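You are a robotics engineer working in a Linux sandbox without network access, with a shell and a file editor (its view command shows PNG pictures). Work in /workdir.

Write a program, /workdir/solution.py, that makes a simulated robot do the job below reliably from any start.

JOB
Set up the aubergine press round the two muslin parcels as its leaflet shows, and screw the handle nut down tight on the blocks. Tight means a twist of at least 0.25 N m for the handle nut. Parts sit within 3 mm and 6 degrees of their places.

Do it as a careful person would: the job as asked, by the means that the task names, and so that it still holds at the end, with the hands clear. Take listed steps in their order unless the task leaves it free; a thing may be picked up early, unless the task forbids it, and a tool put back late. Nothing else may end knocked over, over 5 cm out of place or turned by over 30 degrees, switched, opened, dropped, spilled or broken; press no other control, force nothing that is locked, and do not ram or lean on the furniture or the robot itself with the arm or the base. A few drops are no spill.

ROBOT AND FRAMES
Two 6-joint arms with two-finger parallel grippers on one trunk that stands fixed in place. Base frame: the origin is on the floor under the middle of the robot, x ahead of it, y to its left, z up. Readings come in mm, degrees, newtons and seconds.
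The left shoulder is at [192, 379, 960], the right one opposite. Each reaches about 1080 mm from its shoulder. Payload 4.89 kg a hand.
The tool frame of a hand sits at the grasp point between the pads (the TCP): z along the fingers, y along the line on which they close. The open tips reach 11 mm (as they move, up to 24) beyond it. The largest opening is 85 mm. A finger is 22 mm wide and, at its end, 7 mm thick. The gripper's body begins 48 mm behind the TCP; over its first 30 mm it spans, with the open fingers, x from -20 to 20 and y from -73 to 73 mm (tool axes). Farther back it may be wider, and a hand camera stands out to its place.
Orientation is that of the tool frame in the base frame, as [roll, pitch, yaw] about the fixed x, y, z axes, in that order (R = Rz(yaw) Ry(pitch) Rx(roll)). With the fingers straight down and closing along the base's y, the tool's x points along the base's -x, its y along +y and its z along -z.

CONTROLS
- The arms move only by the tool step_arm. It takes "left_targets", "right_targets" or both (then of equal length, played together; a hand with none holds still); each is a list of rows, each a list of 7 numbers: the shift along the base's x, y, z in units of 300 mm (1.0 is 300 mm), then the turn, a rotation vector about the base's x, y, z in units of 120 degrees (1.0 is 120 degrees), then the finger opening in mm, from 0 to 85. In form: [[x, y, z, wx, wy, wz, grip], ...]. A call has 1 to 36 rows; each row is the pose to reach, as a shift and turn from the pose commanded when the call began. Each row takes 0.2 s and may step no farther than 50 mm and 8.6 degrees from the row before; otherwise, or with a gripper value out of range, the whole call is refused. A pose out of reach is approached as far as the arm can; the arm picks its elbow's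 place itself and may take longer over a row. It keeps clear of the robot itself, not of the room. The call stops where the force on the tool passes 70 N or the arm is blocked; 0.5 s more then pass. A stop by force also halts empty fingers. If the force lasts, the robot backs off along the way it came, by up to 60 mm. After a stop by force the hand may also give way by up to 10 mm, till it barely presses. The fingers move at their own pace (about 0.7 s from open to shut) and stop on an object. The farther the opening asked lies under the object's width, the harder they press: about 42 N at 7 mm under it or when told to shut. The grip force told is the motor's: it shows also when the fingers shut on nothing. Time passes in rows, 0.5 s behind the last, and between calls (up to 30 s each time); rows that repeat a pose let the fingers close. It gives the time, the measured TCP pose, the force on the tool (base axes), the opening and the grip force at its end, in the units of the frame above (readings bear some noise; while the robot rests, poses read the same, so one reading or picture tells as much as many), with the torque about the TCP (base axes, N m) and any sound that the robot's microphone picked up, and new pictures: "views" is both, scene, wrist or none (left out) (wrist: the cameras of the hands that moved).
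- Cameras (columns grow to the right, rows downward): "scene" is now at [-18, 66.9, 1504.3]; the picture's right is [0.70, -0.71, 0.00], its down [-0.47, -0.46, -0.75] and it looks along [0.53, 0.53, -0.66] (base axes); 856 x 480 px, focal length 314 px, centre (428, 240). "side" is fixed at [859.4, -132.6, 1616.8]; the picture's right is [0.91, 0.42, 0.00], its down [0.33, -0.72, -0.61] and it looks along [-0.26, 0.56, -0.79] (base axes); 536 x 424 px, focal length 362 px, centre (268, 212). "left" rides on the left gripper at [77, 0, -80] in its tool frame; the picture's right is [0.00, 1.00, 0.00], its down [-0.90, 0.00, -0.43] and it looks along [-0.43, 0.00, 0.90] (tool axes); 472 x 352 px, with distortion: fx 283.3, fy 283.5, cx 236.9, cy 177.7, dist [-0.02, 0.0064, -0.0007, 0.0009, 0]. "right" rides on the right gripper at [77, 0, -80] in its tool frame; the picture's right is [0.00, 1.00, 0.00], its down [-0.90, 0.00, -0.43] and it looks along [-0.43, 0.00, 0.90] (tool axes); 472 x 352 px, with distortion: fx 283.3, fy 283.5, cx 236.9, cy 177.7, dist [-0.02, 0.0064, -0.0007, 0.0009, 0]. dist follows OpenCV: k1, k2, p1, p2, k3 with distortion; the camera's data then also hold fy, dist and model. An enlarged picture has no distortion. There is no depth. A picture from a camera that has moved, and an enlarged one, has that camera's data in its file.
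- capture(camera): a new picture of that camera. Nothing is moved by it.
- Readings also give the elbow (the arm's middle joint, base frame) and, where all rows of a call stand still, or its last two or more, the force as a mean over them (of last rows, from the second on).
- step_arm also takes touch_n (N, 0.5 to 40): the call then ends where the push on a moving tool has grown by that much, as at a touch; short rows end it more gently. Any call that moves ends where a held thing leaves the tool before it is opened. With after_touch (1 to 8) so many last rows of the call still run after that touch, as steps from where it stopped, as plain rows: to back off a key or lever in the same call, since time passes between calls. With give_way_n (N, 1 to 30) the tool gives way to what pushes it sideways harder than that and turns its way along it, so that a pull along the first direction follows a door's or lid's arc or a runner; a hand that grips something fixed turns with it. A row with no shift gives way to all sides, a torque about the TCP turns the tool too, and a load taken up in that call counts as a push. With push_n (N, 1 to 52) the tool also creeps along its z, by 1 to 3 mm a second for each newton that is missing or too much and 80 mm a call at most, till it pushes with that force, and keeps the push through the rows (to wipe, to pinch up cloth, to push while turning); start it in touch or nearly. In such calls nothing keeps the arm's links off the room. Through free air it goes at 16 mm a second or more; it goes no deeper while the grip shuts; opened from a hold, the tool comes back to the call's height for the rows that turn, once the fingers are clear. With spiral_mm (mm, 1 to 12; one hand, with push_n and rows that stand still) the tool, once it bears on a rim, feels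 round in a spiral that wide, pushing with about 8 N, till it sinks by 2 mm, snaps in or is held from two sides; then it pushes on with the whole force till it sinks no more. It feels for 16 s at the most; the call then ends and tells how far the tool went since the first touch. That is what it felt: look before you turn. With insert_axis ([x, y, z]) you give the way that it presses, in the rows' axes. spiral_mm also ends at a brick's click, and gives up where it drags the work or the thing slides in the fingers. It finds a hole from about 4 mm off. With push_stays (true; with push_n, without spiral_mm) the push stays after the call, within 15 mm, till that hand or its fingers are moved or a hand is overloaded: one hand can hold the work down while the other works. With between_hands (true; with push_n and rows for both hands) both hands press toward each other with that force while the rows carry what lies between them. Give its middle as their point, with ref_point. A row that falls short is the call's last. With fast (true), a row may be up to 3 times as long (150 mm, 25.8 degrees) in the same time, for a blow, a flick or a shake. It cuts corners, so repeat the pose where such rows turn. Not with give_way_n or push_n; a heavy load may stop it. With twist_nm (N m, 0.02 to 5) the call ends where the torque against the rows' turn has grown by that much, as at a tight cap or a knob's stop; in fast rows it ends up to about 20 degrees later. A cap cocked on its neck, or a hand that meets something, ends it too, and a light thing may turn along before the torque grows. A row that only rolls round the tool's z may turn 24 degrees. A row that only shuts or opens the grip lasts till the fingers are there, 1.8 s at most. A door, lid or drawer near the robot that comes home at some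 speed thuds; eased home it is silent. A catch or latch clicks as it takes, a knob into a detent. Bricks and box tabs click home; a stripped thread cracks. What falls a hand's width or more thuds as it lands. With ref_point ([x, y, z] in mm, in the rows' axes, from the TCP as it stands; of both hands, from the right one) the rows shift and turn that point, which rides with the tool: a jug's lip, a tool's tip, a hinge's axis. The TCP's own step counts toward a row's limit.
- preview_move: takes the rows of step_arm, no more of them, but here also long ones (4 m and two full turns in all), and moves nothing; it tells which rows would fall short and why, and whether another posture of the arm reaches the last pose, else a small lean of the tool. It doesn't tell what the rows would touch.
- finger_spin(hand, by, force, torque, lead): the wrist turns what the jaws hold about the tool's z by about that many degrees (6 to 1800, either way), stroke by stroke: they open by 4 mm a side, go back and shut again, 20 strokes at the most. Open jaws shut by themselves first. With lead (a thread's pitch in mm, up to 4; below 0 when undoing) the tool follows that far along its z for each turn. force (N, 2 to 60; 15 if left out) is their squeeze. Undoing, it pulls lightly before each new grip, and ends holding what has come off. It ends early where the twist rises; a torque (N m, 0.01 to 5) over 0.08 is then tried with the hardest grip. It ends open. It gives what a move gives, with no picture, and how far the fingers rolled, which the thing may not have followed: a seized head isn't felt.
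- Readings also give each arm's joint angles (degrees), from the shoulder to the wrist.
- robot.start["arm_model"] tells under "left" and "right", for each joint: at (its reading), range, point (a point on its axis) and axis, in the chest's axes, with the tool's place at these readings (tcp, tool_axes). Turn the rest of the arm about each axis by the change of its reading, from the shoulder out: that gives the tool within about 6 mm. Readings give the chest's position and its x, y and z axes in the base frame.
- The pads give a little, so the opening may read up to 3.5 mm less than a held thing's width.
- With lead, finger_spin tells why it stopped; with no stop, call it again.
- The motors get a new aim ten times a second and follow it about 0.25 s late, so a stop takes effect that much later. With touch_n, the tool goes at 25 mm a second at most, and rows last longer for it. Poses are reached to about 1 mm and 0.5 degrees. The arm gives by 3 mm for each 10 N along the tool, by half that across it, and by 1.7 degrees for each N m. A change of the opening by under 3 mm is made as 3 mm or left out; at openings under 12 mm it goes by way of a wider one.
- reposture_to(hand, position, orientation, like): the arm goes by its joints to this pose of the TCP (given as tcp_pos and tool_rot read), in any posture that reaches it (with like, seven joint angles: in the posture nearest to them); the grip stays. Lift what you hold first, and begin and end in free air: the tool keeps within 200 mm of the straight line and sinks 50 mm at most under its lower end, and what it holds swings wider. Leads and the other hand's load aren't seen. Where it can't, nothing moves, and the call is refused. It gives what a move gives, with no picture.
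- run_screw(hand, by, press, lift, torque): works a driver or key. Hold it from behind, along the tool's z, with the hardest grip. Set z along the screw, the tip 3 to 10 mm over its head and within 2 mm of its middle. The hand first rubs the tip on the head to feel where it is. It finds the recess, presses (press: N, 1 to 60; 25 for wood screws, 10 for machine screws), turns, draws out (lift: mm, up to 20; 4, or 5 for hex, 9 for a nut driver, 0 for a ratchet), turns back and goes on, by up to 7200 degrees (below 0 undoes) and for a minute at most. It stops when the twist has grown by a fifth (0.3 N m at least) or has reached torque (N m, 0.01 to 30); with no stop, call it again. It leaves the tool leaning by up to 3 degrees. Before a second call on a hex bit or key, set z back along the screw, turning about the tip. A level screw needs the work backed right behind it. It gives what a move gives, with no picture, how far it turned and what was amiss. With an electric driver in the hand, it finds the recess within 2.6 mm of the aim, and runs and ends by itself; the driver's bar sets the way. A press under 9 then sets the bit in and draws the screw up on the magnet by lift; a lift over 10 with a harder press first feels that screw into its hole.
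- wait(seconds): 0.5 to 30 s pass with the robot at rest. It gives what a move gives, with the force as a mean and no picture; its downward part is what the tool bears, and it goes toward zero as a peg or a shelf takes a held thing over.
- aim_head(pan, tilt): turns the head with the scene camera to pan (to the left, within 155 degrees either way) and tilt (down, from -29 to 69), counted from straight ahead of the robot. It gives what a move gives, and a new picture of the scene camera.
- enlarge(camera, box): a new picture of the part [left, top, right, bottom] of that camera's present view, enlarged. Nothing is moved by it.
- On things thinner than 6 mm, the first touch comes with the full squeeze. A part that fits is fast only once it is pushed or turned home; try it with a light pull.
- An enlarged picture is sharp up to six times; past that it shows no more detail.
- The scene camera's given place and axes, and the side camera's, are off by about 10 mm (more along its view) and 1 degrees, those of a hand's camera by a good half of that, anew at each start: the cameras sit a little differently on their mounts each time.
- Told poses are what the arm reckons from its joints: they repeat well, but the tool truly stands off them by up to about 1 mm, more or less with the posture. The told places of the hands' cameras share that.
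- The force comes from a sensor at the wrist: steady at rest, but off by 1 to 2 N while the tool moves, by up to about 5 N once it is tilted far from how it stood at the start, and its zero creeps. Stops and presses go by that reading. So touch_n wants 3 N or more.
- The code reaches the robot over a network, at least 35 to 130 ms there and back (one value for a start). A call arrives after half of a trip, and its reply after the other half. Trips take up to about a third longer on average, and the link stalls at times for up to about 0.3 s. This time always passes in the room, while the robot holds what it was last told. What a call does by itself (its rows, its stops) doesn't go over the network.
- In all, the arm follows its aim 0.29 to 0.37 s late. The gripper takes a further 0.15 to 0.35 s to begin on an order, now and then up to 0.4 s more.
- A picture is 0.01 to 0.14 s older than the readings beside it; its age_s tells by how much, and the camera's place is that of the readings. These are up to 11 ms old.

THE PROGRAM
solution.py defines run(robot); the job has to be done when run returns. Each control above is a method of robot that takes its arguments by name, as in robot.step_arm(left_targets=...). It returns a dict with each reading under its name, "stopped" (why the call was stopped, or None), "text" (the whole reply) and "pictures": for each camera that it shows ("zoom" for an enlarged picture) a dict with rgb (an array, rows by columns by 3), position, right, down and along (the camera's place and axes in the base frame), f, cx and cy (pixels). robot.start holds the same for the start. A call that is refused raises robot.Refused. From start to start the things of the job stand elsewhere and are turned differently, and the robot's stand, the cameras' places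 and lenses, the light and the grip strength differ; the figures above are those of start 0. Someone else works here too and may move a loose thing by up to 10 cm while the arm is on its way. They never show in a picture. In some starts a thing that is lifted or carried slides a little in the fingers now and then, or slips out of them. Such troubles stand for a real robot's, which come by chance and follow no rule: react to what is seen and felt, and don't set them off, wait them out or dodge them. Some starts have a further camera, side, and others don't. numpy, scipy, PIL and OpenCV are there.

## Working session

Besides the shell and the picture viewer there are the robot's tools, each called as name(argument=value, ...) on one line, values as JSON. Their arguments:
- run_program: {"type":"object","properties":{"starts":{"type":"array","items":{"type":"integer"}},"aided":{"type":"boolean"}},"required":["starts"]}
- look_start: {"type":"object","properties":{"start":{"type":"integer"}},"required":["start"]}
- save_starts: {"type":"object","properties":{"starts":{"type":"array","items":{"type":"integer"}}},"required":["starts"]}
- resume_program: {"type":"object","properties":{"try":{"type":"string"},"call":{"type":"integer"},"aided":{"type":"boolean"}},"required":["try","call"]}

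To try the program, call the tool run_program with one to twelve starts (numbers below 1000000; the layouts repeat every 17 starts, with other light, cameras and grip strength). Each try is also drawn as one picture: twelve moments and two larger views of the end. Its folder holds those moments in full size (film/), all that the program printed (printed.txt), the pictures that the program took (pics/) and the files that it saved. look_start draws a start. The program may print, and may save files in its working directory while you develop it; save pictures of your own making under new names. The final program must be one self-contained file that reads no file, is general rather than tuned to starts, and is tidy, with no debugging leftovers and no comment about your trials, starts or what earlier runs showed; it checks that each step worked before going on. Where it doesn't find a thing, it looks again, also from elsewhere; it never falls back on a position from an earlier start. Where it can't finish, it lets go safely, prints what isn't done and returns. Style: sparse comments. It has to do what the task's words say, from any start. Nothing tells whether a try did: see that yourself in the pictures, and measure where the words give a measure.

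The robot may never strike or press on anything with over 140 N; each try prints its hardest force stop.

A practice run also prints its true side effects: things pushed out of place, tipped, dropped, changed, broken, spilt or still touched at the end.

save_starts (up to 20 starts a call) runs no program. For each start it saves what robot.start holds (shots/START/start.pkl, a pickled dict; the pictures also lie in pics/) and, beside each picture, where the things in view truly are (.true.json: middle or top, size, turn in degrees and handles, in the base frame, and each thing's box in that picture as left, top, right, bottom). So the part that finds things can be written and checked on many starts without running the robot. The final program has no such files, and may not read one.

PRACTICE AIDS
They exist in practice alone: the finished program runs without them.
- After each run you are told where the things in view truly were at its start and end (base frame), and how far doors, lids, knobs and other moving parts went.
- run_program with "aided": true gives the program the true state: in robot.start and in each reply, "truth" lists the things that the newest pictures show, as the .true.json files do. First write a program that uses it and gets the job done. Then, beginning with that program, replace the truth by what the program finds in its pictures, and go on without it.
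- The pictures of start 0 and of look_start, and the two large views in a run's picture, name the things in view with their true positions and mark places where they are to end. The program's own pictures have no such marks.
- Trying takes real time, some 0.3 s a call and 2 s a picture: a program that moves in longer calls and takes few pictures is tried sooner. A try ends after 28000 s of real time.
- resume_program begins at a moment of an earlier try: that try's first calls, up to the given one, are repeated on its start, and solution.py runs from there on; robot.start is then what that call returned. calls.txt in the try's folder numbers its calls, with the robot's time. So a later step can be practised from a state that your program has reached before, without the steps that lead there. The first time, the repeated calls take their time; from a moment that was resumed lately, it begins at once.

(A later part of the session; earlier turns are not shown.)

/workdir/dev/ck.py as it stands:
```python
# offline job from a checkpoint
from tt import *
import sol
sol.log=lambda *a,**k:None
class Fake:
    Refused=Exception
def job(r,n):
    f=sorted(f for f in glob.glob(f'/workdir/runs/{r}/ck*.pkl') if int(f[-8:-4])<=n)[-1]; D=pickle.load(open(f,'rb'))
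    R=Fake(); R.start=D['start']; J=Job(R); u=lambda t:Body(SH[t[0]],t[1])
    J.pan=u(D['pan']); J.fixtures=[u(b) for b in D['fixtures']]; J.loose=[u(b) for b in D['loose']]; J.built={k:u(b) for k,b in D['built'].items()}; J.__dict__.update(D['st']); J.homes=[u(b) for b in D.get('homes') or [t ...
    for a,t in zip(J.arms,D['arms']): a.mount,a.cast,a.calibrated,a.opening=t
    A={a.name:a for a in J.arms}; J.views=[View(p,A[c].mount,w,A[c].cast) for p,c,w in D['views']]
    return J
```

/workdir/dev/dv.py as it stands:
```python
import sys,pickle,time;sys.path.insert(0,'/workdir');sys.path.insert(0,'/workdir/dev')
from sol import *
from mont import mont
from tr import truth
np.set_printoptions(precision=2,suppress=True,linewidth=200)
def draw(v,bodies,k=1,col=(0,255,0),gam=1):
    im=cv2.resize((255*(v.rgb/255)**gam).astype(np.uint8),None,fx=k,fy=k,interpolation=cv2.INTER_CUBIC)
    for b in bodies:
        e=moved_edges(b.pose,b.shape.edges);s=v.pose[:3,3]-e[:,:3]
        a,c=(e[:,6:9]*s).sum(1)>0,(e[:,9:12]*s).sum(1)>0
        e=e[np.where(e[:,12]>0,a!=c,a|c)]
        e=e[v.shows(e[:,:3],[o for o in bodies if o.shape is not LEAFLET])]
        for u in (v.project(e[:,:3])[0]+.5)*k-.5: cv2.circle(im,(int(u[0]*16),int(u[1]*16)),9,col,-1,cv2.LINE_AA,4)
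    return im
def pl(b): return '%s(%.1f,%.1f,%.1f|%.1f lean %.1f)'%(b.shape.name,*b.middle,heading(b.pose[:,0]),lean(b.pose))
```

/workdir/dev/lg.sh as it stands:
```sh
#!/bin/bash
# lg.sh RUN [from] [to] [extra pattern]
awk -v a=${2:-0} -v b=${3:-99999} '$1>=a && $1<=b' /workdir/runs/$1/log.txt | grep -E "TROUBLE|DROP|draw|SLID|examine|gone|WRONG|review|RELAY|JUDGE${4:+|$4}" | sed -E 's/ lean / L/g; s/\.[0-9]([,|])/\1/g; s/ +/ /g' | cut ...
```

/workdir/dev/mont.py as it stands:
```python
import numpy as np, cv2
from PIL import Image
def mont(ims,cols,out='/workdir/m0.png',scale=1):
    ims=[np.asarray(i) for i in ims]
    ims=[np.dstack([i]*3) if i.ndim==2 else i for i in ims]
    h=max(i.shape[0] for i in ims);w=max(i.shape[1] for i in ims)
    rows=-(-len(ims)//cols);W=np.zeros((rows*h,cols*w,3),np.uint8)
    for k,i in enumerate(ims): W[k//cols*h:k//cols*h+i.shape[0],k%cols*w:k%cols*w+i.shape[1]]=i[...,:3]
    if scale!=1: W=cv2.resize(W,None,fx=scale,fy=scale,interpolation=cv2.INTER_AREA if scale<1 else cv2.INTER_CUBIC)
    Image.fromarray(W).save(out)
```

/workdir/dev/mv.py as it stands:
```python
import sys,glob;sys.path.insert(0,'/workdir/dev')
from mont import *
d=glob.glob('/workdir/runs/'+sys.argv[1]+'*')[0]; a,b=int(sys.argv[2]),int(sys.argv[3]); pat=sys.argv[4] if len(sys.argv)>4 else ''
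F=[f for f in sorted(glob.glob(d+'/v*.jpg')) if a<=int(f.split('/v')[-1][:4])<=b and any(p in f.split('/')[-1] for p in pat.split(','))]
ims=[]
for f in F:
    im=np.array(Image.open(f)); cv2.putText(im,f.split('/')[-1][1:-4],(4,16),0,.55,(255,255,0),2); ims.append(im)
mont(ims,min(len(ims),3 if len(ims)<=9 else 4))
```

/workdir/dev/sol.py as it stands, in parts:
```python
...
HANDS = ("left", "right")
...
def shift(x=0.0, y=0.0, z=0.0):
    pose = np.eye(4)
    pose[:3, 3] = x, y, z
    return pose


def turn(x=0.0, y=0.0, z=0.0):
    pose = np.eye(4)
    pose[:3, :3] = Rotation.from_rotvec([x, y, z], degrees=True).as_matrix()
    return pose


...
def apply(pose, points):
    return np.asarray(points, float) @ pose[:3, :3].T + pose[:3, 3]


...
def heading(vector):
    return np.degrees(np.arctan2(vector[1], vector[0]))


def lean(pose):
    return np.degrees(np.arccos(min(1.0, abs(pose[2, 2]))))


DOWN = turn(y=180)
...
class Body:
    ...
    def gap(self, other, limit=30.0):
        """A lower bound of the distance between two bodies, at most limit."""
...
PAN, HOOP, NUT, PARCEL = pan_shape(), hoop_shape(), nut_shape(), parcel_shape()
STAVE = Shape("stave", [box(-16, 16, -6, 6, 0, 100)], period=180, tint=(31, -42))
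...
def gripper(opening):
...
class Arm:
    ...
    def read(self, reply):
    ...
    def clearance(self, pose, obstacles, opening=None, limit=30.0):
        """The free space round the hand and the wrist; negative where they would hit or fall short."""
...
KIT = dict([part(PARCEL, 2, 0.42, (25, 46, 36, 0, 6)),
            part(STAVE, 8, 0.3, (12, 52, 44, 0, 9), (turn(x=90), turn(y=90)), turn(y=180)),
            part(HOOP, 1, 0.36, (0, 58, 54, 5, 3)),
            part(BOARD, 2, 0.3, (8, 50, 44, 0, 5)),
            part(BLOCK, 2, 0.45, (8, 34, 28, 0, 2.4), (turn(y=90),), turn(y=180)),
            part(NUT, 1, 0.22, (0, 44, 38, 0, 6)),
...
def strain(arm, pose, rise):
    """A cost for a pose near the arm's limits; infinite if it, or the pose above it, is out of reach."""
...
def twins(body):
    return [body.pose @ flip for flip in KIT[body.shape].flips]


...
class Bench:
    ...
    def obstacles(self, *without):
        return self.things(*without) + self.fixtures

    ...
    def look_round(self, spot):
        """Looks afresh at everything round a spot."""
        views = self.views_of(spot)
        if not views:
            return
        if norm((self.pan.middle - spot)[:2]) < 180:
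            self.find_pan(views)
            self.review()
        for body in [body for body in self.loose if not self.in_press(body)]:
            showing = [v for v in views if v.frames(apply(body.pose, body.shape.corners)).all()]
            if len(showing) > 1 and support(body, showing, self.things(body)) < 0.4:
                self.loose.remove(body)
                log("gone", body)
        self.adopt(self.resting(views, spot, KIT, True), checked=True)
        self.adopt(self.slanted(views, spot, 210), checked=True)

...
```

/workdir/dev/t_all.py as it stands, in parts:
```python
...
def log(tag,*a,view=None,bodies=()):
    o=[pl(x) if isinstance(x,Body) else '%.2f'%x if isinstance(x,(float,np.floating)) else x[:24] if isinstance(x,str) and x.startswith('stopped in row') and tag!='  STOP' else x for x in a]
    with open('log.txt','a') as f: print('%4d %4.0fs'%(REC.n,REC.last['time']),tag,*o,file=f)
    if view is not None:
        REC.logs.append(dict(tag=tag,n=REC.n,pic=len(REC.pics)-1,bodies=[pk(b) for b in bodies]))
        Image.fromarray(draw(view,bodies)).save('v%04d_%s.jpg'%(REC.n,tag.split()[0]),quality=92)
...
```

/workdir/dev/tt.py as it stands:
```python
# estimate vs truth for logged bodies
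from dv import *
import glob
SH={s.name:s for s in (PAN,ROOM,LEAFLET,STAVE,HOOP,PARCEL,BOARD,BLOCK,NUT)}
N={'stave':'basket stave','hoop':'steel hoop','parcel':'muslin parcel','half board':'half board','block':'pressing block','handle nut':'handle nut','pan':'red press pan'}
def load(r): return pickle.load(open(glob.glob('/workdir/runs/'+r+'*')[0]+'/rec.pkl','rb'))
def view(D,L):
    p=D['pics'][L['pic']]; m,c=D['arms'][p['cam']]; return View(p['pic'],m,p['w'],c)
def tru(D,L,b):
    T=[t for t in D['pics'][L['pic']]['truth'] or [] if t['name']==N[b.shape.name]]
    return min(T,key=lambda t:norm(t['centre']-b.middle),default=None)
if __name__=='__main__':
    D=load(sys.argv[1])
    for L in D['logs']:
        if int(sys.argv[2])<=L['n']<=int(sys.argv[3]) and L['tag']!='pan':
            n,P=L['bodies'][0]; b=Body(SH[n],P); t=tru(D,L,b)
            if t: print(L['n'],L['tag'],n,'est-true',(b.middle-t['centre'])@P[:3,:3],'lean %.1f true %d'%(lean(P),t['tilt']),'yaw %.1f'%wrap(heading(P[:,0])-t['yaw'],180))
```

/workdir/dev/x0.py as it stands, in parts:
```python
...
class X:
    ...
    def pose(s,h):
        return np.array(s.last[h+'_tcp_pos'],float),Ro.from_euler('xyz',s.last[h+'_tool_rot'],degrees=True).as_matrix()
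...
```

run_program(starts=[1,5,6,9], aided=true)

```text
start 1: the program ran to its end; ended at 1297 s after 571 calls; force stops 0; side effects: none; picture: runs/028_start1/film.png
truly, at the start (base frame, mm): red press pan middle [761.0, -116.0, 813.0], turned -88.0 degrees; basket stave middle [796.0, 260.0, 795.0], turned -51.0 degrees; basket stave middle [832.0, 177.0, 795.0], turned -91.0 degrees; basket stave middle [729.0, 259.0, 795.0], turned 60.0 degrees; basket stave middle [735.0, 33.0, 795.0], turned -36.0 degrees; basket stave middle [871.0, 174.0, 795.0], turned -175.0 degrees; basket stave middle [984.0, 184.0, 790.0], turned -88.0 degrees; basket stave middle [862.0, 227.0, 795.0], turned -106.0 degrees; basket stave middle [871.0, 27.0, 795.0], turned -12.0 degrees; steel hoop middle [718.0, 149.0, 754.0], turned -91.0 degrees; muslin parcel middle [879.0, -318.0, 771.0], turned -89.0 degrees; half board middle [810.0, -319.0, 758.0], turned -89.0 degrees; pressing block middle [708.0, -287.0, 757.0], turned -89.0 degrees; muslin parcel middle [881.0, -433.0, 771.0], turned -89.0 degrees; half board middle [812.0, -435.0, 758.0], turned -89.0 degrees; pressing block middle [709.0, -339.0, 757.0], turned -89.0 degrees
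truly, at the end (base frame, mm): red press pan middle [761.0, -116.0, 813.0], turned -88.0 degrees; basket stave middle [807.0, -77.0, 802.0], turned -43.0 degrees; basket stave middle [730.0, -79.0, 802.0], turned 47.0 degrees; basket stave middle [732.0, -155.0, 802.0], turned -43.0 degrees; basket stave middle [809.0, -153.0, 802.0], turned 47.0 degrees; basket stave middle [768.0, -62.0, 802.0], turned -178.0 degrees; basket stave middle [715.0, -118.0, 802.0], turned -88.0 degrees; basket stave middle [824.0, -115.0, 802.0], turned 92.0 degrees; basket stave middle [771.0, -170.0, 802.0], turned 2.0 degrees; steel hoop middle [734.0, 67.0, 759.0], turned 55.0 degrees; muslin parcel middle [797.0, -115.0, 792.0], turned -89.0 degrees; half board middle [810.0, -319.0, 758.0], turned -89.0 degrees; pressing block middle [708.0, -287.0, 757.0], turned -89.0 degrees; muslin parcel middle [743.0, -117.0, 792.0], turned 92.0 degrees; half board middle [812.0, -435.0, 758.0], turned -89.0 degrees; pressing block middle [709.0, -339.0, 757.0], turned -89.0 degrees
stave x8 1.1/0; hoop x1 205.5/4; parcel x2 1.9/1; half b x2 328.3/1; block x2 234.1/1
NOT DONE no hoop can be brought to its place 10 t=1297 ['forced drop', "the pan isn't where it was", 'forced drop', 'forced drop', 'a hoop lay too close to its neighbours', 'a hoop lay too close to its neighbours', 'a hoop lay too close to its neighbours', 'no hoop can be brought to its place', 'no hoop can be brought to its place', 'no hoop can be brought to its place', 'no hoop can be brought to its place', 'no hoop can be brought to its place', 'no hoop can be brought to its place', 'no hoop can be brought to its place']

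start 5: the program ran to its end; ended at 1298 s after 428 calls; force stops 0; side effects: none; picture: runs/028_start5/film.png
truly, at the start (base frame, mm): red press pan middle [818.0, 27.0, 813.0], turned -82.0 degrees; basket stave middle [876.0, 322.0, 795.0], turned -41.0 degrees; basket stave middle [883.0, 204.0, 795.0], turned 75.0 degrees; basket stave middle [846.0, 261.0, 795.0], turned -91.0 degrees; basket stave middle [845.0, 201.0, 795.0], turned -91.0 degrees; basket stave middle [789.0, 364.0, 795.0], turned 7.0 degrees; basket stave middle [808.0, 403.0, 795.0], turned -12.0 degrees; basket stave middle [875.0, 268.0, 795.0], turned 77.0 degrees; basket stave middle [915.0, 200.0, 795.0], turned -91.0 degrees; steel hoop middle [727.0, 249.0, 754.0], turned -63.0 degrees; muslin parcel middle [894.0, -186.0, 771.0], turned -92.0 degrees; half board middle [811.0, -177.0, 758.0], turned 91.0 degrees; pressing block middle [725.0, -146.0, 757.0], turned -92.0 degrees; muslin parcel middle [890.0, -302.0, 771.0], turned -92.0 degrees; half board middle [821.0, -299.0, 758.0], turned -92.0 degrees; pressing block middle [723.0, -198.0, 757.0], turned -92.0 degrees
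truly, at the end (base frame, mm): red press pan middle [818.0, 27.0, 813.0], turned -82.0 degrees; basket stave middle [834.0, -25.0, 802.0], turned 7.0 degrees; basket stave middle [860.0, 71.0, 802.0], turned -38.0 degrees; basket stave middle [774.0, 21.0, 802.0], turned 97.0 degrees; basket stave middle [820.0, 82.0, 802.0], turned -173.0 degrees; basket stave middle [949.0, 0.0, 761.0], turned 86.0 degrees; basket stave middle [870.0, -5.0, 802.0], turned 53.0 degrees; basket stave middle [784.0, 61.0, 802.0], turned 52.0 degrees; basket stave middle [881.0, 36.0, 802.0], turned -82.0 degrees; steel hoop middle [727.0, 249.0, 754.0], turned -63.0 degrees; muslin parcel middle [854.0, 32.0, 792.0], turned -82.0 degrees; half board middle [811.0, -177.0, 758.0], turned 91.0 degrees; pressing block middle [725.0, -146.0, 757.0], turned -92.0 degrees; muslin parcel middle [802.0, 24.0, 792.0], turned 97.0 degrees; half board middle [821.0, -299.0, 758.0], turned -92.0 degrees; pressing block middle [723.0, -198.0, 757.0], turned -92.0 degrees
stave x8 87.5/72; hoop x1 258.8/0; parcel x2 2.2/1; half b x2 332.2/170; block x2 252.4/10
NOT DONE a stave lay too close to its neighbours 9 t=1298 ['forced drop', 'forced drop', 'a stave lay too close to its neighbours', 'a stave lay too close to its neighbours', 'a stave lay too close to its neighbours', 'a stave lay too close to its neighbours', 'a stave lay too close to its neighbours', 'a stave lay too close to its neighbours', 'a stave lay too close to its neighbours', 'a stave lay too close to its neighbours', 'a stave lay too close to its neighbours', 'a stave lay too close to its neighbours', 'a stave lay too close to its neighbours']

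start 6: the program ran to its end; ended at 1667 s after 571 calls; force stops 0; side effects: none; picture: runs/028_start6/film.png
truly, at the start (base frame, mm): red press pan middle [820.0, -15.0, 813.0], turned -90.0 degrees; basket stave middle [987.0, 253.0, 790.0], turned 150.0 degrees; basket stave middle [880.0, 184.0, 795.0], turned -134.0 degrees; basket stave middle [808.0, 146.0, 795.0], turned 161.0 degrees; basket stave middle [890.0, 271.0, 795.0], turned -67.0 degrees; basket stave middle [915.0, 342.0, 795.0], turned -90.0 degrees; basket stave middle [989.0, 357.0, 790.0], turned 111.0 degrees; basket stave middle [823.0, 239.0, 795.0], turned -89.0 degrees; basket stave middle [733.0, 142.0, 795.0], turned -51.0 degrees; steel hoop middle [732.0, 251.0, 754.0], turned -90.0 degrees; muslin parcel middle [888.0, -221.0, 771.0], turned -94.0 degrees; half board middle [819.0, -216.0, 758.0], turned -94.0 degrees; pressing block middle [720.0, -175.0, 757.0], turned -94.0 degrees; muslin parcel middle [894.0, -345.0, 771.0], turned -122.0 degrees; half board middle [812.0, -320.0, 758.0], turned 82.0 degrees; pressing block middle [716.0, -226.0, 757.0], turned -94.0 degrees
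truly, at the end (base frame, mm): red press pan middle [820.0, -15.0, 813.0], turned -90.0 degrees; basket stave middle [829.0, -69.0, 802.0], turned 180.0 degrees; basket stave middle [791.0, 23.0, 802.0], turned -135.0 degrees; basket stave middle [883.0, -16.0, 802.0], turned -90.0 degrees; basket stave middle [828.0, 39.0, 802.0], turned 0.0 degrees; basket stave middle [867.0, 23.0, 802.0], turned -46.0 degrees; basket stave middle [950.0, 8.0, 746.0], turned -1.0 degrees; basket stave middle [775.0, -16.0, 802.0], turned 90.0 degrees; basket stave middle [866.0, -54.0, 802.0], turned -135.0 degrees; steel hoop middle [732.0, 251.0, 754.0], turned -90.0 degrees; muslin parcel middle [802.0, -15.0, 792.0], turned 90.0 degrees; half board middle [819.0, -216.0, 758.0], turned -94.0 degrees; pressing block middle [720.0, -175.0, 757.0], turned -94.0 degrees; muslin parcel middle [856.0, -16.0, 792.0], turned -88.0 degrees; half board middle [812.0, -320.0, 758.0], turned 82.0 degrees; pressing block middle [716.0, -226.0, 757.0], turned -94.0 degrees
stave x8 90.2/90; hoop x1 297.3/0; parcel x2 2.1/2; half b x2 313.7/176; block x2 242.9/4
NOT DONE a stave lay too close to its neighbours 9 t=1667 ['forced drop', 'forced drop', "the left arm didn't arrive (stopped in row 4", 'a stave lay too close to its neighbours', 'a stave lay too close to its neighbours', 'a stave lay too close to its neighbours', 'a stave lay too close to its neighbours', 'a stave lay too close to its neighbours', 'a stave lay too close to its neighbours', 'a stave lay too close to its neighbours', 'a stave lay too close to its neighbours', 'a stave lay too close to its neighbours', 'a stave lay too close to its neighbours', 'a stave lay too close to its neighbours']

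start 9: the program ran to its end; ended at 2647 s after 898 calls; force stops 0; side effects: none; picture: runs/028_start9/film.png
truly, at the start (base frame, mm): red press pan middle [760.0, -67.0, 813.0], turned 101.0 degrees; basket stave middle [892.0, 215.0, 795.0], turned 135.0 degrees; basket stave middle [850.0, 230.0, 795.0], turned -90.0 degrees; basket stave middle [850.0, 170.0, 795.0], turned -90.0 degrees; basket stave middle [947.0, 157.0, 795.0], turned -123.0 degrees; basket stave middle [938.0, 281.0, 795.0], turned 90.0 degrees; basket stave middle [751.0, 103.0, 795.0], turned 42.0 degrees; basket stave middle [798.0, 87.0, 795.0], turned 37.0 degrees; basket stave middle [891.0, 165.0, 795.0], turned 119.0 degrees; steel hoop middle [721.0, 218.0, 754.0], turned -102.0 degrees; muslin parcel middle [883.0, -293.0, 771.0], turned -91.0 degrees; half board middle [814.0, -292.0, 758.0], turned -91.0 degrees; pressing block middle [713.0, -256.0, 757.0], turned -91.0 degrees; muslin parcel middle [881.0, -409.0, 771.0], turned -91.0 degrees; half board middle [811.0, -408.0, 758.0], turned -91.0 degrees; pressing block middle [712.0, -308.0, 757.0], turned -91.0 degrees
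truly, at the end (base frame, mm): red press pan middle [760.0, -67.0, 813.0], turned 101.0 degrees; basket stave middle [799.0, -60.0, 802.0], turned -79.0 degrees; basket stave middle [711.0, -41.0, 802.0], turned 56.0 degrees; basket stave middle [779.0, -27.0, 802.0], turned -34.0 degrees; basket stave middle [795.0, -99.0, 802.0], turned -124.0 degrees; basket stave middle [740.0, -19.0, 802.0], turned 11.0 degrees; basket stave middle [696.0, -82.0, 803.0], turned -79.0 degrees; basket stave middle [721.0, -114.0, 802.0], turned -33.0 degrees; basket stave middle [762.0, -122.0, 802.0], turned -168.0 degrees; steel hoop middle [756.0, -47.0, 833.0], turned 143.0 degrees; muslin parcel middle [775.0, -64.0, 793.0], turned -80.0 degrees; half board middle [814.0, -292.0, 758.0], turned -91.0 degrees; pressing block middle [713.0, -256.0, 757.0], turned -91.0 degrees; muslin parcel middle [728.0, -75.0, 792.0], turned 100.0 degrees; half board middle [812.0, -408.0, 758.0], turned -91.0 degrees; pressing block middle [712.0, -308.0, 757.0], turned -91.0 degrees
stave x8 5.7/7; hoop x1 27.1/46; parcel x2 2.9/2; half b x2 351.4/168; block x2 243.2/12
NOT DONE no hoop can be brought to its place 10 t=2647 ['the stave slipped out', "the pan isn't where it was", 'forced drop', 'forced drop', 'forced drop', 'no hoop can be brought to its place', 'no hoop can be brought to its place', 'no hoop can be brought to its place', 'no hoop can be brought to its place', 'no hoop can be brought to its place', 'no hoop can be brought to its place', 'no hoop can be brought to its place', 'no hoop can be brought to its place', 'no hoop can be brought to its place', 'no hoop can be brought to its place']
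```

```bash
cd /workdir/dev; python - <<'EOF'
from mont import *
import glob
ims=[]
for s in (1,5,6,9):
    F=sorted(glob.glob(f'/workdir/runs/028_start{s}/v*'))
    E=[f for f in F if 'examine' in f][-1:]+[f for f in F if 'find_pan' in f or 'review' in f][-2:]
    for f in E:
        im=np.array(Image.open(f)); cv2.putText(im,'%d '%s+f.split('/')[-1][1:-4],(4,16),0,.55,(255,255,0),2); ims.append(im)
mont(ims,3)
EOF
for s in 1 5 6 9; do echo == $s; ./lg.sh 028_start$s 0 9999 'plan 10|STOP' | grep -v -E "review" | awk '{k=$3 $4 $5; if (c[k]++<3) print}' | tail -16; done
```

```text
== 1
 326 741s draw [-17.5 30.31] [-0.07 -0.1 4.76 -0. -0.3 -0.2 ] [-0.1 -0.5 -0.8] None
 327 744s drawn [16.33 29.4 13.76 0.2 0. 0.3 ] [ 1.5 -3.4 5.1] None
 328 745s TROUBLE a hoop lay too close to its neighbours
 354 805s examine hoop(729,52,754|-0.0 L0.0) 0.42 hoop(731,51,758|-134.5 L4.3) 0.94 0.81
 356 821s draw [ 0. 35.] [ 0.34 0.22 4.74 -0.1 -0.2 -0.1 ] [-0.1 0. -0.4] None
 357 824s drawn [-0.16 33.12 13.84 0.1 -0.2 -0.1 ] [-0.6 -4.3 5.8] None
 358 825s TROUBLE a hoop lay too close to its neighbours
 384 886s examine hoop(730,60,754|0.0 L0.0) 0.45 hoop(730,58,758|3.6 L4.1) 0.95 0.82
 386 902s draw [17.5 30.31] [-0.29 -0.46 5.57 0.1 -0.1 0. ] [-0.3 -0.2 -0.8] None
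 387 905s drawn [-17.09 29.34 14.07 0.2 0. 0. ] [-2.6 -2.8 4.6] None
 388 906s TROUBLE a hoop lay too close to its neighbours
 414 967s examine hoop(732,66,754|0.0 L0.0) 0.40 hoop(733,66,758|-168.6 L4.4) 0.95 0.82
 414 967s TROUBLE no hoop can be brought to its place
 439 1025s TROUBLE no hoop can be brought to its place
 464 1078s TROUBLE no hoop can be brought to its place
 566 1288s JUDGE stave x8 1.1/0; hoop x1 205.5/4; parcel x2 1.9/1; half b x2 328.3/1; block x2 234.1/1
== 5
 96 218s DROP stave 23 25 stave(873,-7,853|52.7 L0.2)
 96 218s TROUBLE forced drop
 121 289s examine stave(956,-0,746|87.0 L90.0) 0.40 stave(948,0,760|-93.4 L71.7) 0.92 0.68
 147 354s DROP stave 11 27 stave(857,97,854|-7.0 L9.4)
 147 354s TROUBLE forced drop
 169 402s examine stave(946,126,771|144.1 L50.9) 0.26 stave(950,118,752|32.8 L83.5) 0.92 0.79
 241 554s TROUBLE a stave lay too close to its neighbours
 259 621s TROUBLE a stave lay too close to its neighbours
 277 692s TROUBLE a stave lay too close to its neighbours
 423 1290s JUDGE stave x8 87.5/72; hoop x1 258.8/0; parcel x2 2.2/1; half b x2 332.2/170; block x2 252.4/10
== 6
 432 1175s gone half board(817,-215,757|-94.1 L0.0)
 432 1175s gone block(719,-174,756|85.8 L0.5)
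 438 1193s examine half board(816,-217,758|-94.4 L0.0) 0.79 half board(817,-216,757|-94.2 L0.9) 0.82 0.66
 444 1211s examine block(717,-177,757|85.4 L0.0) 0.42 block(719,-174,756|-94.1 L0.7) 0.93 0.84
 462 1280s gone half board(817,-215,757|-94.2 L0.0)
 462 1280s gone block(719,-174,756|-94.1 L0.7)
 468 1297s examine half board(816,-216,758|-94.2 L0.0) 0.79 half board(817,-215,757|-94.1 L0.9) 0.80 0.64
 474 1316s examine block(717,-177,757|85.3 L0.0) 0.39 block(719,-174,755|85.8 L0.5) 0.93 0.84
 492 1384s gone block(719,-174,755|85.8 L0.5)
 498 1401s examine half board(816,-216,758|-94.3 L0.0) 0.80 half board(817,-215,757|-94.2 L1.0) 0.84 0.67
 504 1419s examine block(717,-176,757|85.4 L0.0) 0.31 block(719,-174,756|85.8 L0.5) 0.95 0.86
 522 1488s gone half board(817,-215,757|-94.1 L0.0)
 522 1488s gone block(719,-174,756|85.8 L0.5)
 534 1523s examine block(717,-177,757|85.4 L0.0) 0.41 block(719,-174,756|-94.2 L0.6) 0.95 0.86
 552 1591s gone block(719,-174,756|-94.2 L0.6)
 566 1657s JUDGE stave x8 90.2/90; hoop x1 297.3/0; parcel x2 2.1/2; half b x2 313.7/176; block x2 242.9/4
== 9
 584 1596s examine hoop(754,-47,831|39.4 L46.3) 0.75 hoop(754,-47,833|147.3 L46.9) 0.90 0.55
 598 1642s examine hoop(632,84,799|-147.4 L70.0) 0.24 hoop(613,105,792|-88.8 L86.0) 0.47 0.25
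 604 1658s examine hoop(637,61,814|-106.3 L70.0) 0.23 hoop(614,71,796|-90.0 L85.1) 0.48 0.26
 617 1703s examine hoop(630,-233,797|103.1 L69.1) 0.27 hoop(604,-235,805|-80.9 L86.9) 0.45 0.19
 623 1719s examine hoop(632,-224,802|-66.0 L69.2) 0.22 hoop(606,-222,802|91.1 L87.1) 0.46 0.21
 676 1908s examine hoop(629,84,793|93.8 L69.8) 0.25 hoop(626,125,797|-91.4 L80.1) 0.49 0.19
 710 2032s gone block(710,-307,757|88.8 L0.0)
 710 2032s TROUBLE no hoop can be brought to its place
 732 2111s examine block(709,-310,757|89.2 L0.0) 0.83 block(710,-308,757|-91.1 L0.8) 0.86 0.80
 739 2148s examine hoop(964,-70,799|130.6 L54.9) 0.19 hoop(957,-57,824|-41.9 L50.0) 0.51 0.28
 747 2176s examine hoop(962,-63,799|-132.1 L54.9) 0.18 hoop(921,-52,798|100.1 L84.6) 0.52 0.29
 747 2176s TROUBLE no hoop can be brought to its place
 771 2252s examine hoop(958,-30,793|-92.5 L51.7) 0.19 hoop(997,-36,804|-16.6 L69.9) 0.53 0.34
 771 2252s TROUBLE no hoop can be brought to its place
 811 2381s examine hoop(956,-33,795|165.6 L51.9) 0.19 hoop(974,4,793|-144.5 L69.4) 0.54 0.32
 893 2638s JUDGE stave x8 5.7/7; hoop x1 27.1/46; parcel x2 2.9/2; half b x2 351.4/168; block x2 243.2/12
```

View /workdir/m0.png

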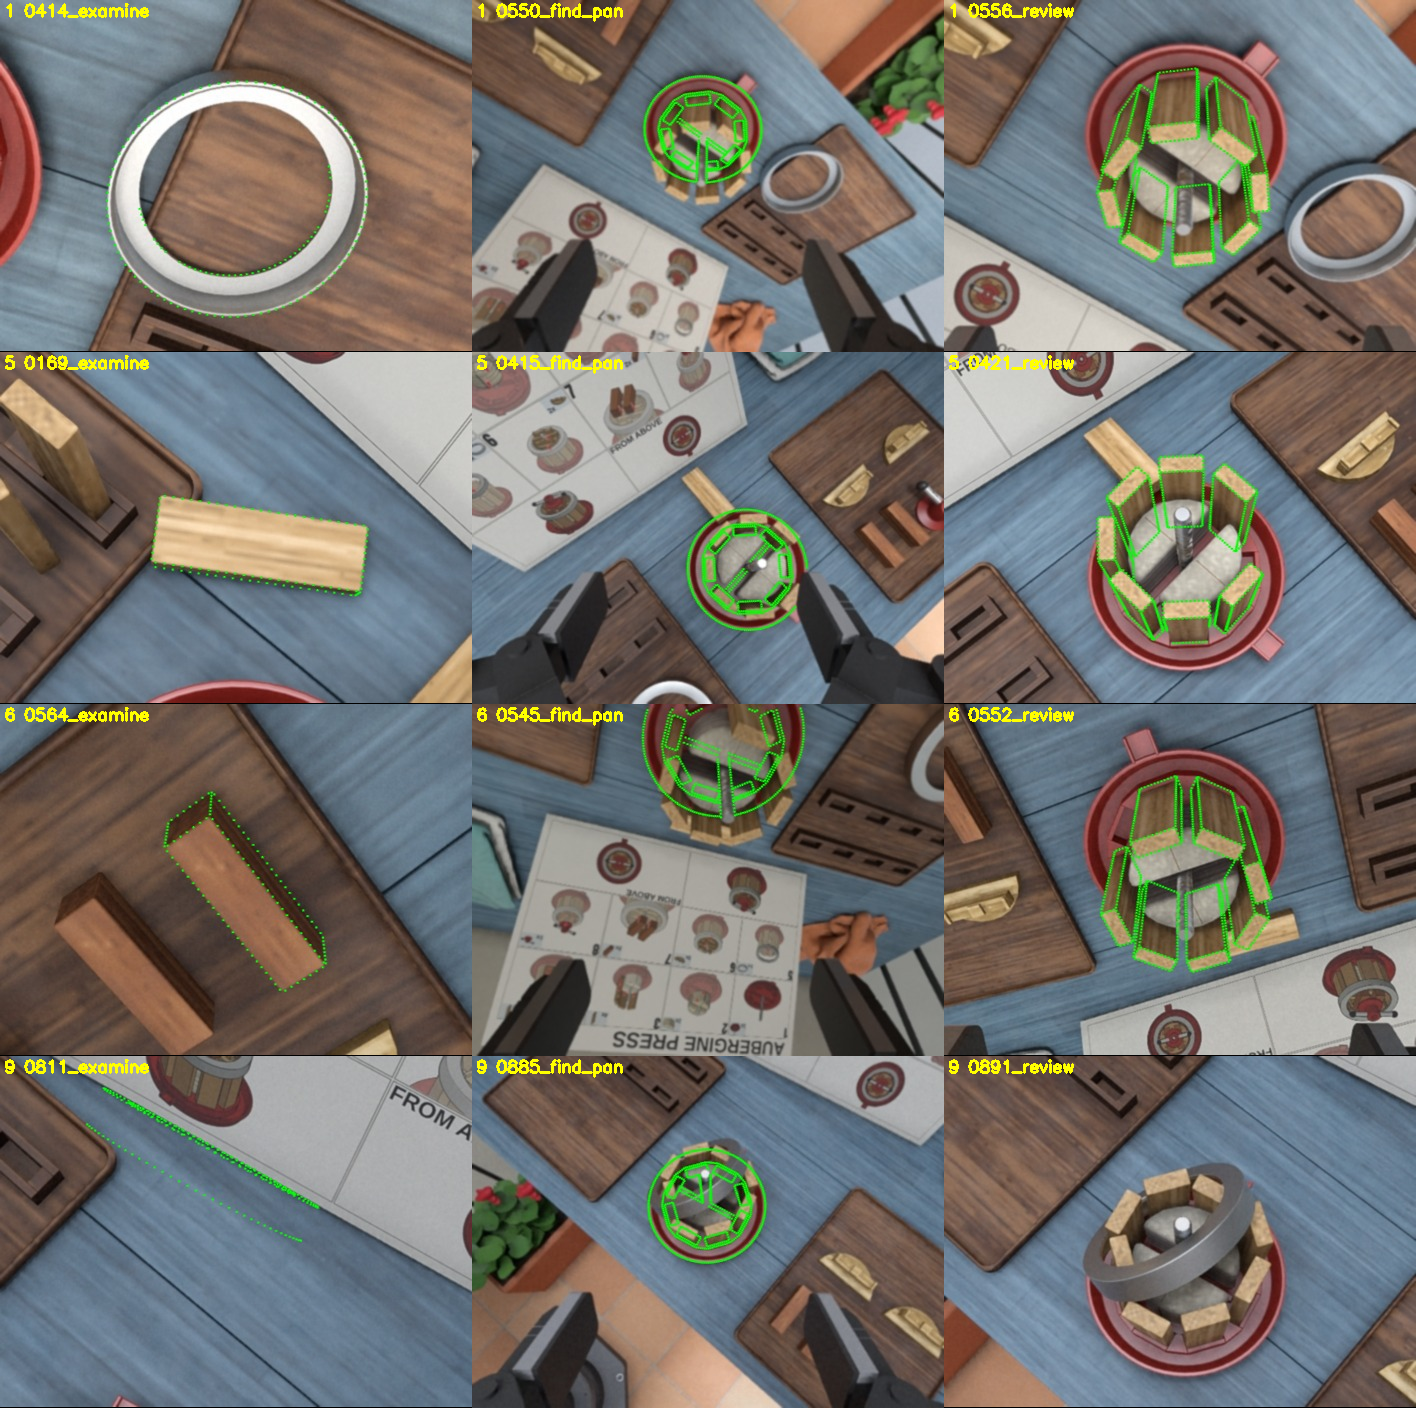

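```bash
cd /workdir/runs; for d in $(ls -d 0[012]*); do [ -f $d/log.txt ] && grep -B4 -H "slipped out" $d/log.txt | grep -E "slipped out|grip|hold|set |seat|down" | sed -E 's/ +/ /g; s/.log.txt[:-]//' | awk '{ if ($4=="TROUBLE") print $1, $2,$3,$6,$7, "| last:", p; p=$2" "$3" "$4}'; done; grep -l "left the tool\|leaves the tool" */log.txt | head -20; grep -h "STOP" 0[12]*/log.txt | sed -E 's/ +/ /g' | cut -d' ' -f4- | sed -E 's/[0-9.]+/N/g' | sort | uniq -c | sort -rn | head
```

```text
015_start9 380 704s half board | last: 378 703s set
015_start9 418 775s half board | last: 417 775s set
017_start15 167 350s stave slipped | last: 165 349s grip
019_start12 94 221s stave slipped | last: 92 220s grip
019_start12 252 552s stave slipped | last: 250 551s grip
023_start12 411 1040s half board | last: 410 1040s set
024_start28 79 179s stave slipped | last: 77 178s grip
028_start9 78 186s stave slipped | last: 76 184s grip
015_start9/log.txt
017_start15/log.txt
018_start15/log.txt
019_start12/log.txt
019_start2/log.txt
019_start8/log.txt
020_start12/log.txt
020_start8/log.txt
023_start12/log.txt
024_start28/log.txt
028_start6/log.txt
028_start9/log.txt
     32 STOP stopped in row N (right hand): the torque grew by the amount asked; the commanded pose is now the measured one
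     17 STOP stopped in row N (left hand): the torque grew by the amount asked; the commanded pose is now the measured one
      9 STOP stopped in row N (right hand): the held thing left the tool; the commanded pose is now the measured one
      7 STOP stopped in row N (right hand): the arm was blocked (hand on something outside); the commanded pose is now the measured one
      6 STOP stopped in row N (left hand): the held thing left the tool; the commanded pose is now the measured one
      3 STOP stopped in row N (left hand): it sank and bears again, or is held from two sides; the commanded pose is now the measured one
      1 STOP stopped in row N (right hand): the arm was blocked (forearm on something outside); the commanded pose is now the measured one
      1 STOP stopped in row N (right hand): it sank and bears again, or is held from two sides; the commanded pose is now the measured one
```

```bash
cd /workdir/dev; cat > z7b.py <<'EOF'
from tt import *
import os
for d in sorted(glob.glob('/workdir/runs/0[12]*')):
    if not os.path.exists(d+'/log.txt') or 'left the tool' not in open(d+'/log.txt').read(): continue
    r=d.split('/')[-1]; D=load(r); L=[l.split() for l in open(d+'/log.txt') if l.split()[0].isdigit()]
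    for n,k,kw,o in D['calls']:
        if o.get('stopped') and 'left the tool' in o['stopped']:
            a=[x for x in HANDS if x+'_targets' in kw][0]
            g=[w for w in L if w[2]=='grip' and int(w[0])<=n]; p=[w for w in L if w[2]=='plan' and int(w[0])<=n]
            if not g or any(w[2]=='DROP' and 0<=int(w[0])-n<3 for w in L): continue
            nxt=[w for w in L if w[2]=='found' and int(w[0])>n][:1]
            print(r,n,' '.join(p[-1][4:6])[:24],'calls after grip',n-int(g[-1][0]),'dt %.0f'%(o['time']-int(g[-1][1][:-1])),o['stopped'][11:17],'of',len(kw[a+'_targets']),np.round(o[a+'_tcp_pos']),'->',' '.join(nxt[0][3:7]) if nxt else '')
EOF
python z7b.py; grep -B6 -A3 "didn't arrive" ../runs/028_start6/log.txt | cut -c1-200 | sed -E 's/ +/ /g'
```

```text
015_start9 379 half board(898.6,-147.8, calls after grip 10 dt 15 row 2  of 2 [726. -73. 889.] -> 
017_start15 166 stave(714.9,-27.5,801.5| calls after grip 1 dt 1 row 4  of 4 [715. -28. 908.] -> stave(786.3,-234.5,761.0|168.6 lean 90.0) 1.04
018_start15 301 half board(810.4,-242.3, calls after grip 3 dt 6 row 20 of 20 [821. -76. 913.] -> half board(820.8,-246.5,758.0|-66.2 lean 0.0)
018_start15 346 half board(811.7,-358.9, calls after grip 3 dt 5 row 9  of 16 [ 826. -184.  949.] -> half board(820.8,-246.5,758.0|-66.2 lean 0.0)
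019_start12 93 stave(688.7,85.2,795.0|3 calls after grip 1 dt 1 row 4  of 4 [690.  85. 902.] -> stave(772.6,97.7,751.0|103.0 lean 90.0) 1.92
019_start12 251 stave(920.8,291.2,795.0| calls after grip 1 dt 1 row 4  of 4 [920. 291. 902.] -> stave(946.7,347.1,746.0|171.5 lean 90.0) 1.45
019_start2 221 half board(798.0,-372.9, calls after grip 3 dt 3 row 6  of 14 [ 812. -292.  949.] -> half board(799.4,-363.3,758.0|-44.5 lean 0.0)
019_start2 254 half board(699.3,-329.7, calls after grip 3 dt 6 row 19 of 20 [792. -50. 914.] -> 
019_start8 65 parcel(894.5,-446.0,771. calls after grip 3 dt 4 row 6  of 10 [ 847. -250.  849.] -> 
020_start12 111 stave(988.1,266.9,790.0| calls after grip 3 dt 5 row 7  of 15 [855.  88. 990.] -> stave(831.8,210.7,762.5|35.4 lean 79.0) 2.28
020_start8 108 stave(714.6,242.4,795.0| calls after grip 3 dt 3 row 4  of 15 [706. 144. 910.] -> stave(711.7,212.2,794.6|170.1 lean 0.0) 2.16
023_start12 491 half board(809.9,-266.7, calls after grip 3 dt 4 row 6  of 19 [ 796. -239.  948.] -> half board(809.2,-263.9,757.8|1.7 lean 0.0)
024_start28 78 stave(894.9,303.8,795.0| calls after grip 1 dt 1 row 5  of 5 [894. 304. 905.] -> stave(893.0,302.6,794.9|109.6 lean 0.0) 2.26
028_start6 216 stave(821.8,237.5,795.0| calls after grip 3 dt 3 row 4  of 14 [824. 179. 906.] -> stave(822.6,215.7,794.5|80.0 lean 0.4) 2.01
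028_start9 77 stave(891.9,215.0,795.0| calls after grip 1 dt 2 row 5  of 5 [893. 216. 906.] -> stave(872.2,196.4,791.6|126.4 lean 26.9) 1.48
 210 501s look stave(821.5,238.0,795.0|90.6 lean 0.0) [-0.35 0.47 -0. ] 0.97
 211 505s down [ 0.14 -0.55 -0.53 -0.1 0.1 -0.11] [0.2 0.1 0.6] None
 212 505s look stave(821.8,238.5,795.0|89.7 lean 0.0) [0.27 0.48 0. ] 0.93
 213 507s grip 12.00 23.80 [0.3 0.3 0.5]
 215 509s hold [ 0.07 -0.14 -0. 0.07 -0.04 0.05] 0.96 12.00 [-0. 0.] 0.90 0.90
 216 510s STOP stopped in row 4 (left hand): the held thing left the tool; the commanded pose is now the measured one
 216 510s TROUBLE the left arm didn't arrive (stopped in row 4 (left hand): the held thing left the tool; the commanded pose is now the measured one)
 220 516s === ck 6
 232 540s examine stave(822.5,216.4,795.0|79.9 lean 0.0) 0.78 stave(822.6,215.7,794.5|80.0 lean 0.4) 0.82 0.67
 232 540s found stave(822.6,215.7,794.5|80.0 lean 0.4) 2.01
```

```bash
cd /workdir/dev; cat > z4.py <<'EOF'
from ck import *
def why(J,b,goals,below=()):
    O=J.obstacles(b,*below); G=KIT[b.shape].grasps
    for a in J.arms:
        R=[]
        for s in twins(b):
            for g in G:
                p=s@g.pose
                if p[2,2]<-0.45:
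                    st=strain(a,p,60)
                    if st<np.inf:
                        H=Body(gripper(round(min(85,g.width+7))),p); w=min(O,key=lambda o:H.gap(o))
                        R.append((round(a.clearance(p,O,min(85,g.width+7),6.0),1),g.width,round(lean(p)),w.shape.name,round(H.gap(w),1)))
                    else: R.append((-99,))
        R.sort(reverse=True); print(' ',a.name,len(R),sum(r[0]>-99 for r in R),R[:4])
for r,sh,k in (('028_start5',STAVE,None),('028_start6',STAVE,None),('028_start9',HOOP,10)):
    J=job(r,9999); b=[b for b in J.loose if b.shape is sh]; print(r,J.arms[0].shoulder,[(x.middle,lean(x.pose),x.pose[:3,2]) for x in b],J.pan.middle,apply(J.fixtures[1].pose,(0,-12,0)))
    if b: why(J,b[0],None,[x for x in J.built.values() if sh is HOOP and x.shape is STAVE])
a=J.arms[0]
for tilt in (0,15,30,45,60):
    print(tilt,[max([x for x in range(700,1200,5) if strain(a,shift(x,y,750)@turn(z=heading(np.array([x,y])-a.shoulder[:2])+7)@turn(y=-tilt)@DOWN@shift(z=-22),60)<np.inf]) for y in (0,-100,200,400)])
EOF
python z4.py
```

```text
028_start5 [ 60.1 420.2 959.8] [(array([948.91,   0.7 , 760.75]), np.float64(71.68508843772926), array([ 0.95, -0.05, -0.31]))] [819.14  27.65 812.5 ] [1048.25   85.54  740.  ]
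  left 38 19 [(np.float64(-5.0), 32, 22, 'stave', np.float64(-5.0)), (np.float64(-5.0), 32, 22, 'stave', np.float64(-5.0)), (np.float64(-5.0), 32, 22, 'stave', np.float64(-5.0)), (np.float64(-10.1), 32, 32, 'stave', np.float64(-10.1))]
  right 38 20 [(np.float64(-5.0), 32, 22, 'stave', np.float64(-5.0)), (np.float64(-5.0), 32, 22, 'stave', np.float64(-5.0)), (np.float64(-5.0), 32, 22, 'stave', np.float64(-5.0)), (np.float64(-10.1), 32, 32, 'stave', np.float64(-10.1))]
028_start6 [ 60.  420.1 960.1] [(array([949.85,   6.28, 744.97]), np.float64(89.85754882001751), array([-0.02, -1.  ,  0.  ]))] [819.15 -16.26 812.5 ] [964.99   2.45 740.  ]
  left 48 20 [(np.float64(-13.0), 32, 30, 'leaflet', np.float64(-13.0)), (np.float64(-13.0), 32, 30, 'leaflet', np.float64(-13.0)), (np.float64(-14.1), 32, 40, 'leaflet', np.float64(-14.1)), (np.float64(-14.1), 32, 40, 'leaflet', np.float64(-14.1))]
  right 48 20 [(np.float64(-7.1), 32, 30, 'leaflet', np.float64(-7.1)), (np.float64(-7.1), 32, 30, 'leaflet', np.float64(-7.1)), (np.float64(-7.2), 32, 40, 'leaflet', np.float64(-7.2)), (np.float64(-7.2), 32, 40, 'leaflet', np.float64(-7.2))]
028_start9 [ 60.2 419.8 960.1] [] [757.95 -67.1  812.49] [1035.43  -80.93  740.  ]
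0 [865, 805, 940, 970]
15 [945, 890, 1010, 1035]
30 [1005, 955, 1070, 1095]
45 [1040, 990, 1105, 1125]
60 [1050, 1005, 1115, 1135]
```

```bash
cd /workdir/dev; awk '$1>=300 && $1<=640' ../runs/028_start9/log.txt | grep -E "DROP|TROUBLE|found|plan|gone|review|examine|find_pan|in press hoop|STOP|look|down" | sed -E 's/ lean / L/g; s/\.[0-9]([,|])/\1/g; s/ +/ /g' | cut -c1-120 | head -60
```

```text
 305 826s examine stave(839,168,795|90.8 L0.0) 0.55 stave(844,166,795|-90.5 L5.2) 0.72 0.54
 305 826s found stave(844,166,795|-90.5 L5.2) 1.37
 311 854s examine stave(752,76,769|132.4 L79.9) 0.38 stave(761,76,777|111.8 L82.9) 0.53 0.40
 317 871s examine stave(752,76,769|133.4 L79.8) 0.43 stave(756,78,762|132.1 L77.6) 0.64 0.53
 329 903s examine stave(744,105,795|53.8 L0.0) 0.65 stave(745,106,794|53.8 L0.6) 0.63 0.55
 329 903s found stave(745,106,794|53.9 L0.0) 1.58
 329 903s plan 2 stave(891,165,794|119.5 L0.0) left 10.00 12 28 1.65 direct
 332 919s look stave(890,165,794|119.8 L0.0) [-0.33 0.44 -0. ] 0.98
 333 923s down [ 0.41 -0.47 0.11 0.04 -0.3 0.23] [-0.5 -0.3 1.1] None
 334 923s look stave(891,163,794|119.8 L0.0) [ 0.63 -1.51 0. ] 0.92
 340 934s DROP stave 9 13 stave(736,-3,853|-168.7 L0.3)
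 340 934s TROUBLE forced drop
 351 954s find_pan pan(757,-67,812|101.5 L0.0) 0.85
 357 968s review 2 13
 357 968s gone stave(745,106,794|53.9 L0.0)
 365 998s examine stave(746,106,795|52.9 L0.0) 0.79 stave(748,106,795|52.2 L0.2) 0.78 0.69
 365 998s found stave(748,106,795|52.2 L0.0) 1.87
 372 1020s examine stave(787,-278,761|-176.3 L90.0) 0.28 stave(805,-272,766|-2.7 L89.2) 0.55 0.33
 378 1046s find_pan pan(757,-66,812|101.6 L0.0) 0.81
 384 1059s review 2 13
 391 1083s examine stave(761,55,788|56.4 L33.1) 0.33 stave(747,63,770|55.2 L85.2) 0.97 0.83
 391 1083s found stave(747,63,770|55.2 L85.2) 1.03
 391 1083s plan 2 stave(938,281,795|88.9 L0.0) left 10.00 12 28 3.37 direct
 393 1095s look stave(937,281,795|90.0 L0.0) [-0.55 -0.22 -0. ] 0.99
 394 1099s down [-0.05 -0.39 -0.49 0.22 0.1 -0.1 ] [-0.6 0.6 1.2] None
 395 1099s look stave(937,281,795|90.8 L0.0) [-0.03 0.13 -0. ] 0.97
 405 1117s plan 3 stave(849,229,794|91.0 L0.0) left 0.00 12 28 0.83 direct
 407 1123s look stave(849,229,794|90.0 L0.0) [-0.02 -0.17 0. ] 0.86
 408 1127s down [-0.01 0.39 0.26 0. -0. -0.24] [-0.1 -0.2 1.6] None
 409 1127s look stave(849,229,794|89.9 L0.0) [-0.04 -0.35 0. ] 0.77
 419 1147s plan 4 stave(748,106,795|52.2 L0.0) left 0.00 12 28 0.83 direct
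 421 1152s look stave(748,106,795|52.7 L0.0) [-0.3 0.02 -0. ] 0.98
 422 1156s down [-0.31 0.21 -0.1 -0.1 0. -0.11] [0.6 0. 1.1] None
 423 1156s look stave(748,106,795|52.7 L0.0) [ 0.21 -0.01 0. ] 0.95
 433 1176s plan 5 stave(637,13,789|-179.6 L0.0) left 0.00 12 28 0.83 direct
 435 1181s look stave(637,13,789|-179.8 L0.0) [ 0.21 -0.03 -0. ] 1.00
 436 1185s down [ 0.58 0.41 -0.42 0.2 -0.1 -0.23] [-0.3 -0.4 1.5] None
 437 1185s look stave(637,12,789|-179.8 L0.0) [ 0.47 -0.19 0. ] 0.97
 447 1201s plan 6 stave(747,63,770|55.2 L85.2) right 40.00 32 48 10.16 direct
 451 1216s look stave(746,63,770|55.2 L85.2) [-1.96 0.36 -0. ] 1.00
 452 1220s down [-0.59 -0.62 -0.65 -0.17 -0.22 -0.18] [-0.5 0.6 -1.3] None
 453 1220s look stave(746,63,770|55.2 L85.2) [ 0.41 -0.15 -0. ] 1.00
 463 1239s plan 7 stave(756,78,756|132.2 L85.1) right 60.00 32 48 11.28 RELAY [ 637.86 -147.43]
 465 1274s look stave(756,77,756|-49.7 L85.1) [ 0.22 -1.01 -0. ] 0.97
 466 1277s down [ 0.31 0.38 -1.07 -0.02 0.07 -0.1 ] [ 0.7 -0.1 -0.2] None
 467 1277s look stave(757,77,756|-49.7 L85.1) [0.9 0.43 0. ] 0.94
 473 1293s set_down [ 0.34 0.06 1.07 0.2 -0.16 -0.16] [-2. 0.6 0.3] stopped in row 19 (right
 475 1296s plan 7 stave(638,-147,790|30.0 L0.0) right 0.00 12 28 0.83 direct
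 477 1302s look stave(637,-146,790|30.3 L0.0) [-0.58 0.98 -0. ] 1.00
 478 1306s down [-0.39 -0.29 -0.08 0.1 -0.1 -0.05] [-0.1 0.1 -0.6] None
 479 1306s look stave(637,-146,790|30.4 L0.0) [0.2 0.06 0. ] 0.99
 489 1326s plan 8 stave(872,196,791|126.4 L26.9) left 0.00 32 48 4.34 RELAY [ 637.46 -146.98]
 492 1355s look stave(872,196,791|125.9 L26.9) [ 0.39 -0.07 -0. ] 1.00
 493 1359s down [-0.78 -0.12 0.27 -0.21 -0.04 -0.37] [0.5 0.6 1.4] None
 494 1359s look stave(873,196,791|125.7 L26.9) [0.67 0.25 0. ] 0.79
 500 1372s set_down [ 0.38 -0.74 0.12 -0.18 -0.1 0.37] [ 0.1 -0.4 1.8] stopped in row 20 (left 
 502 1376s plan 8 stave(638,-146,790|90.0 L0.0) right 0.00 12 28 0.83 direct
 505 1384s look stave(637,-145,790|90.5 L0.0) [-1.16 0.83 -0. ] 0.96
 506 1388s down [-0.51 -0.45 -0.06 0.3 0.1 0.01] [-0.5 0.7 -0.3] None
 507 1388s look stave(636,-146,790|91.1 L0.0) [-0.18 -0.49 -0. ] 1.00
```

```bash
cd /workdir/dev; awk '$1>=555 && $1<=700' ../runs/028_start9/log.txt | grep -E "DROP|TROUBLE|found|plan|gone|review|examine|find_pan|STOP" | sed -E 's/ lean / L/g; s/\.[0-9]([,|])/\1/g; s/ +/ /g' | cut -c1-110 | head -30; python mv.py 028_start9 570 590 examine,review
```

```text
 560 1496s review 10 5
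 566 1519s examine hoop(754,-46,832|-43.6 L46.0) 0.65 hoop(754,-47,832|142.6 L46.7) 0.88 0.54
 572 1548s find_pan pan(757,-67,812|101.5 L0.0) 0.66
 578 1562s review 10 5
 584 1596s examine hoop(754,-47,831|39.4 L46.3) 0.75 hoop(754,-47,833|147.3 L46.9) 0.90 0.55
 598 1642s examine hoop(632,84,799|-147.4 L70.0) 0.24 hoop(613,105,792|-88.8 L86.0) 0.47 0.25
 604 1658s examine hoop(637,61,814|-106.3 L70.0) 0.23 hoop(614,71,796|-90.0 L85.1) 0.48 0.26
 617 1703s examine hoop(630,-233,797|103.1 L69.1) 0.27 hoop(604,-235,805|-80.9 L86.9) 0.45 0.19
 623 1719s examine hoop(632,-224,802|-66.0 L69.2) 0.22 hoop(606,-222,802|91.1 L87.1) 0.46 0.21
 656 1834s find_pan pan(757,-67,812|101.7 L0.0) 0.69
 662 1847s review 10 5
 676 1908s examine hoop(629,84,793|93.8 L69.8) 0.25 hoop(626,125,797|-91.4 L80.1) 0.49 0.19
```

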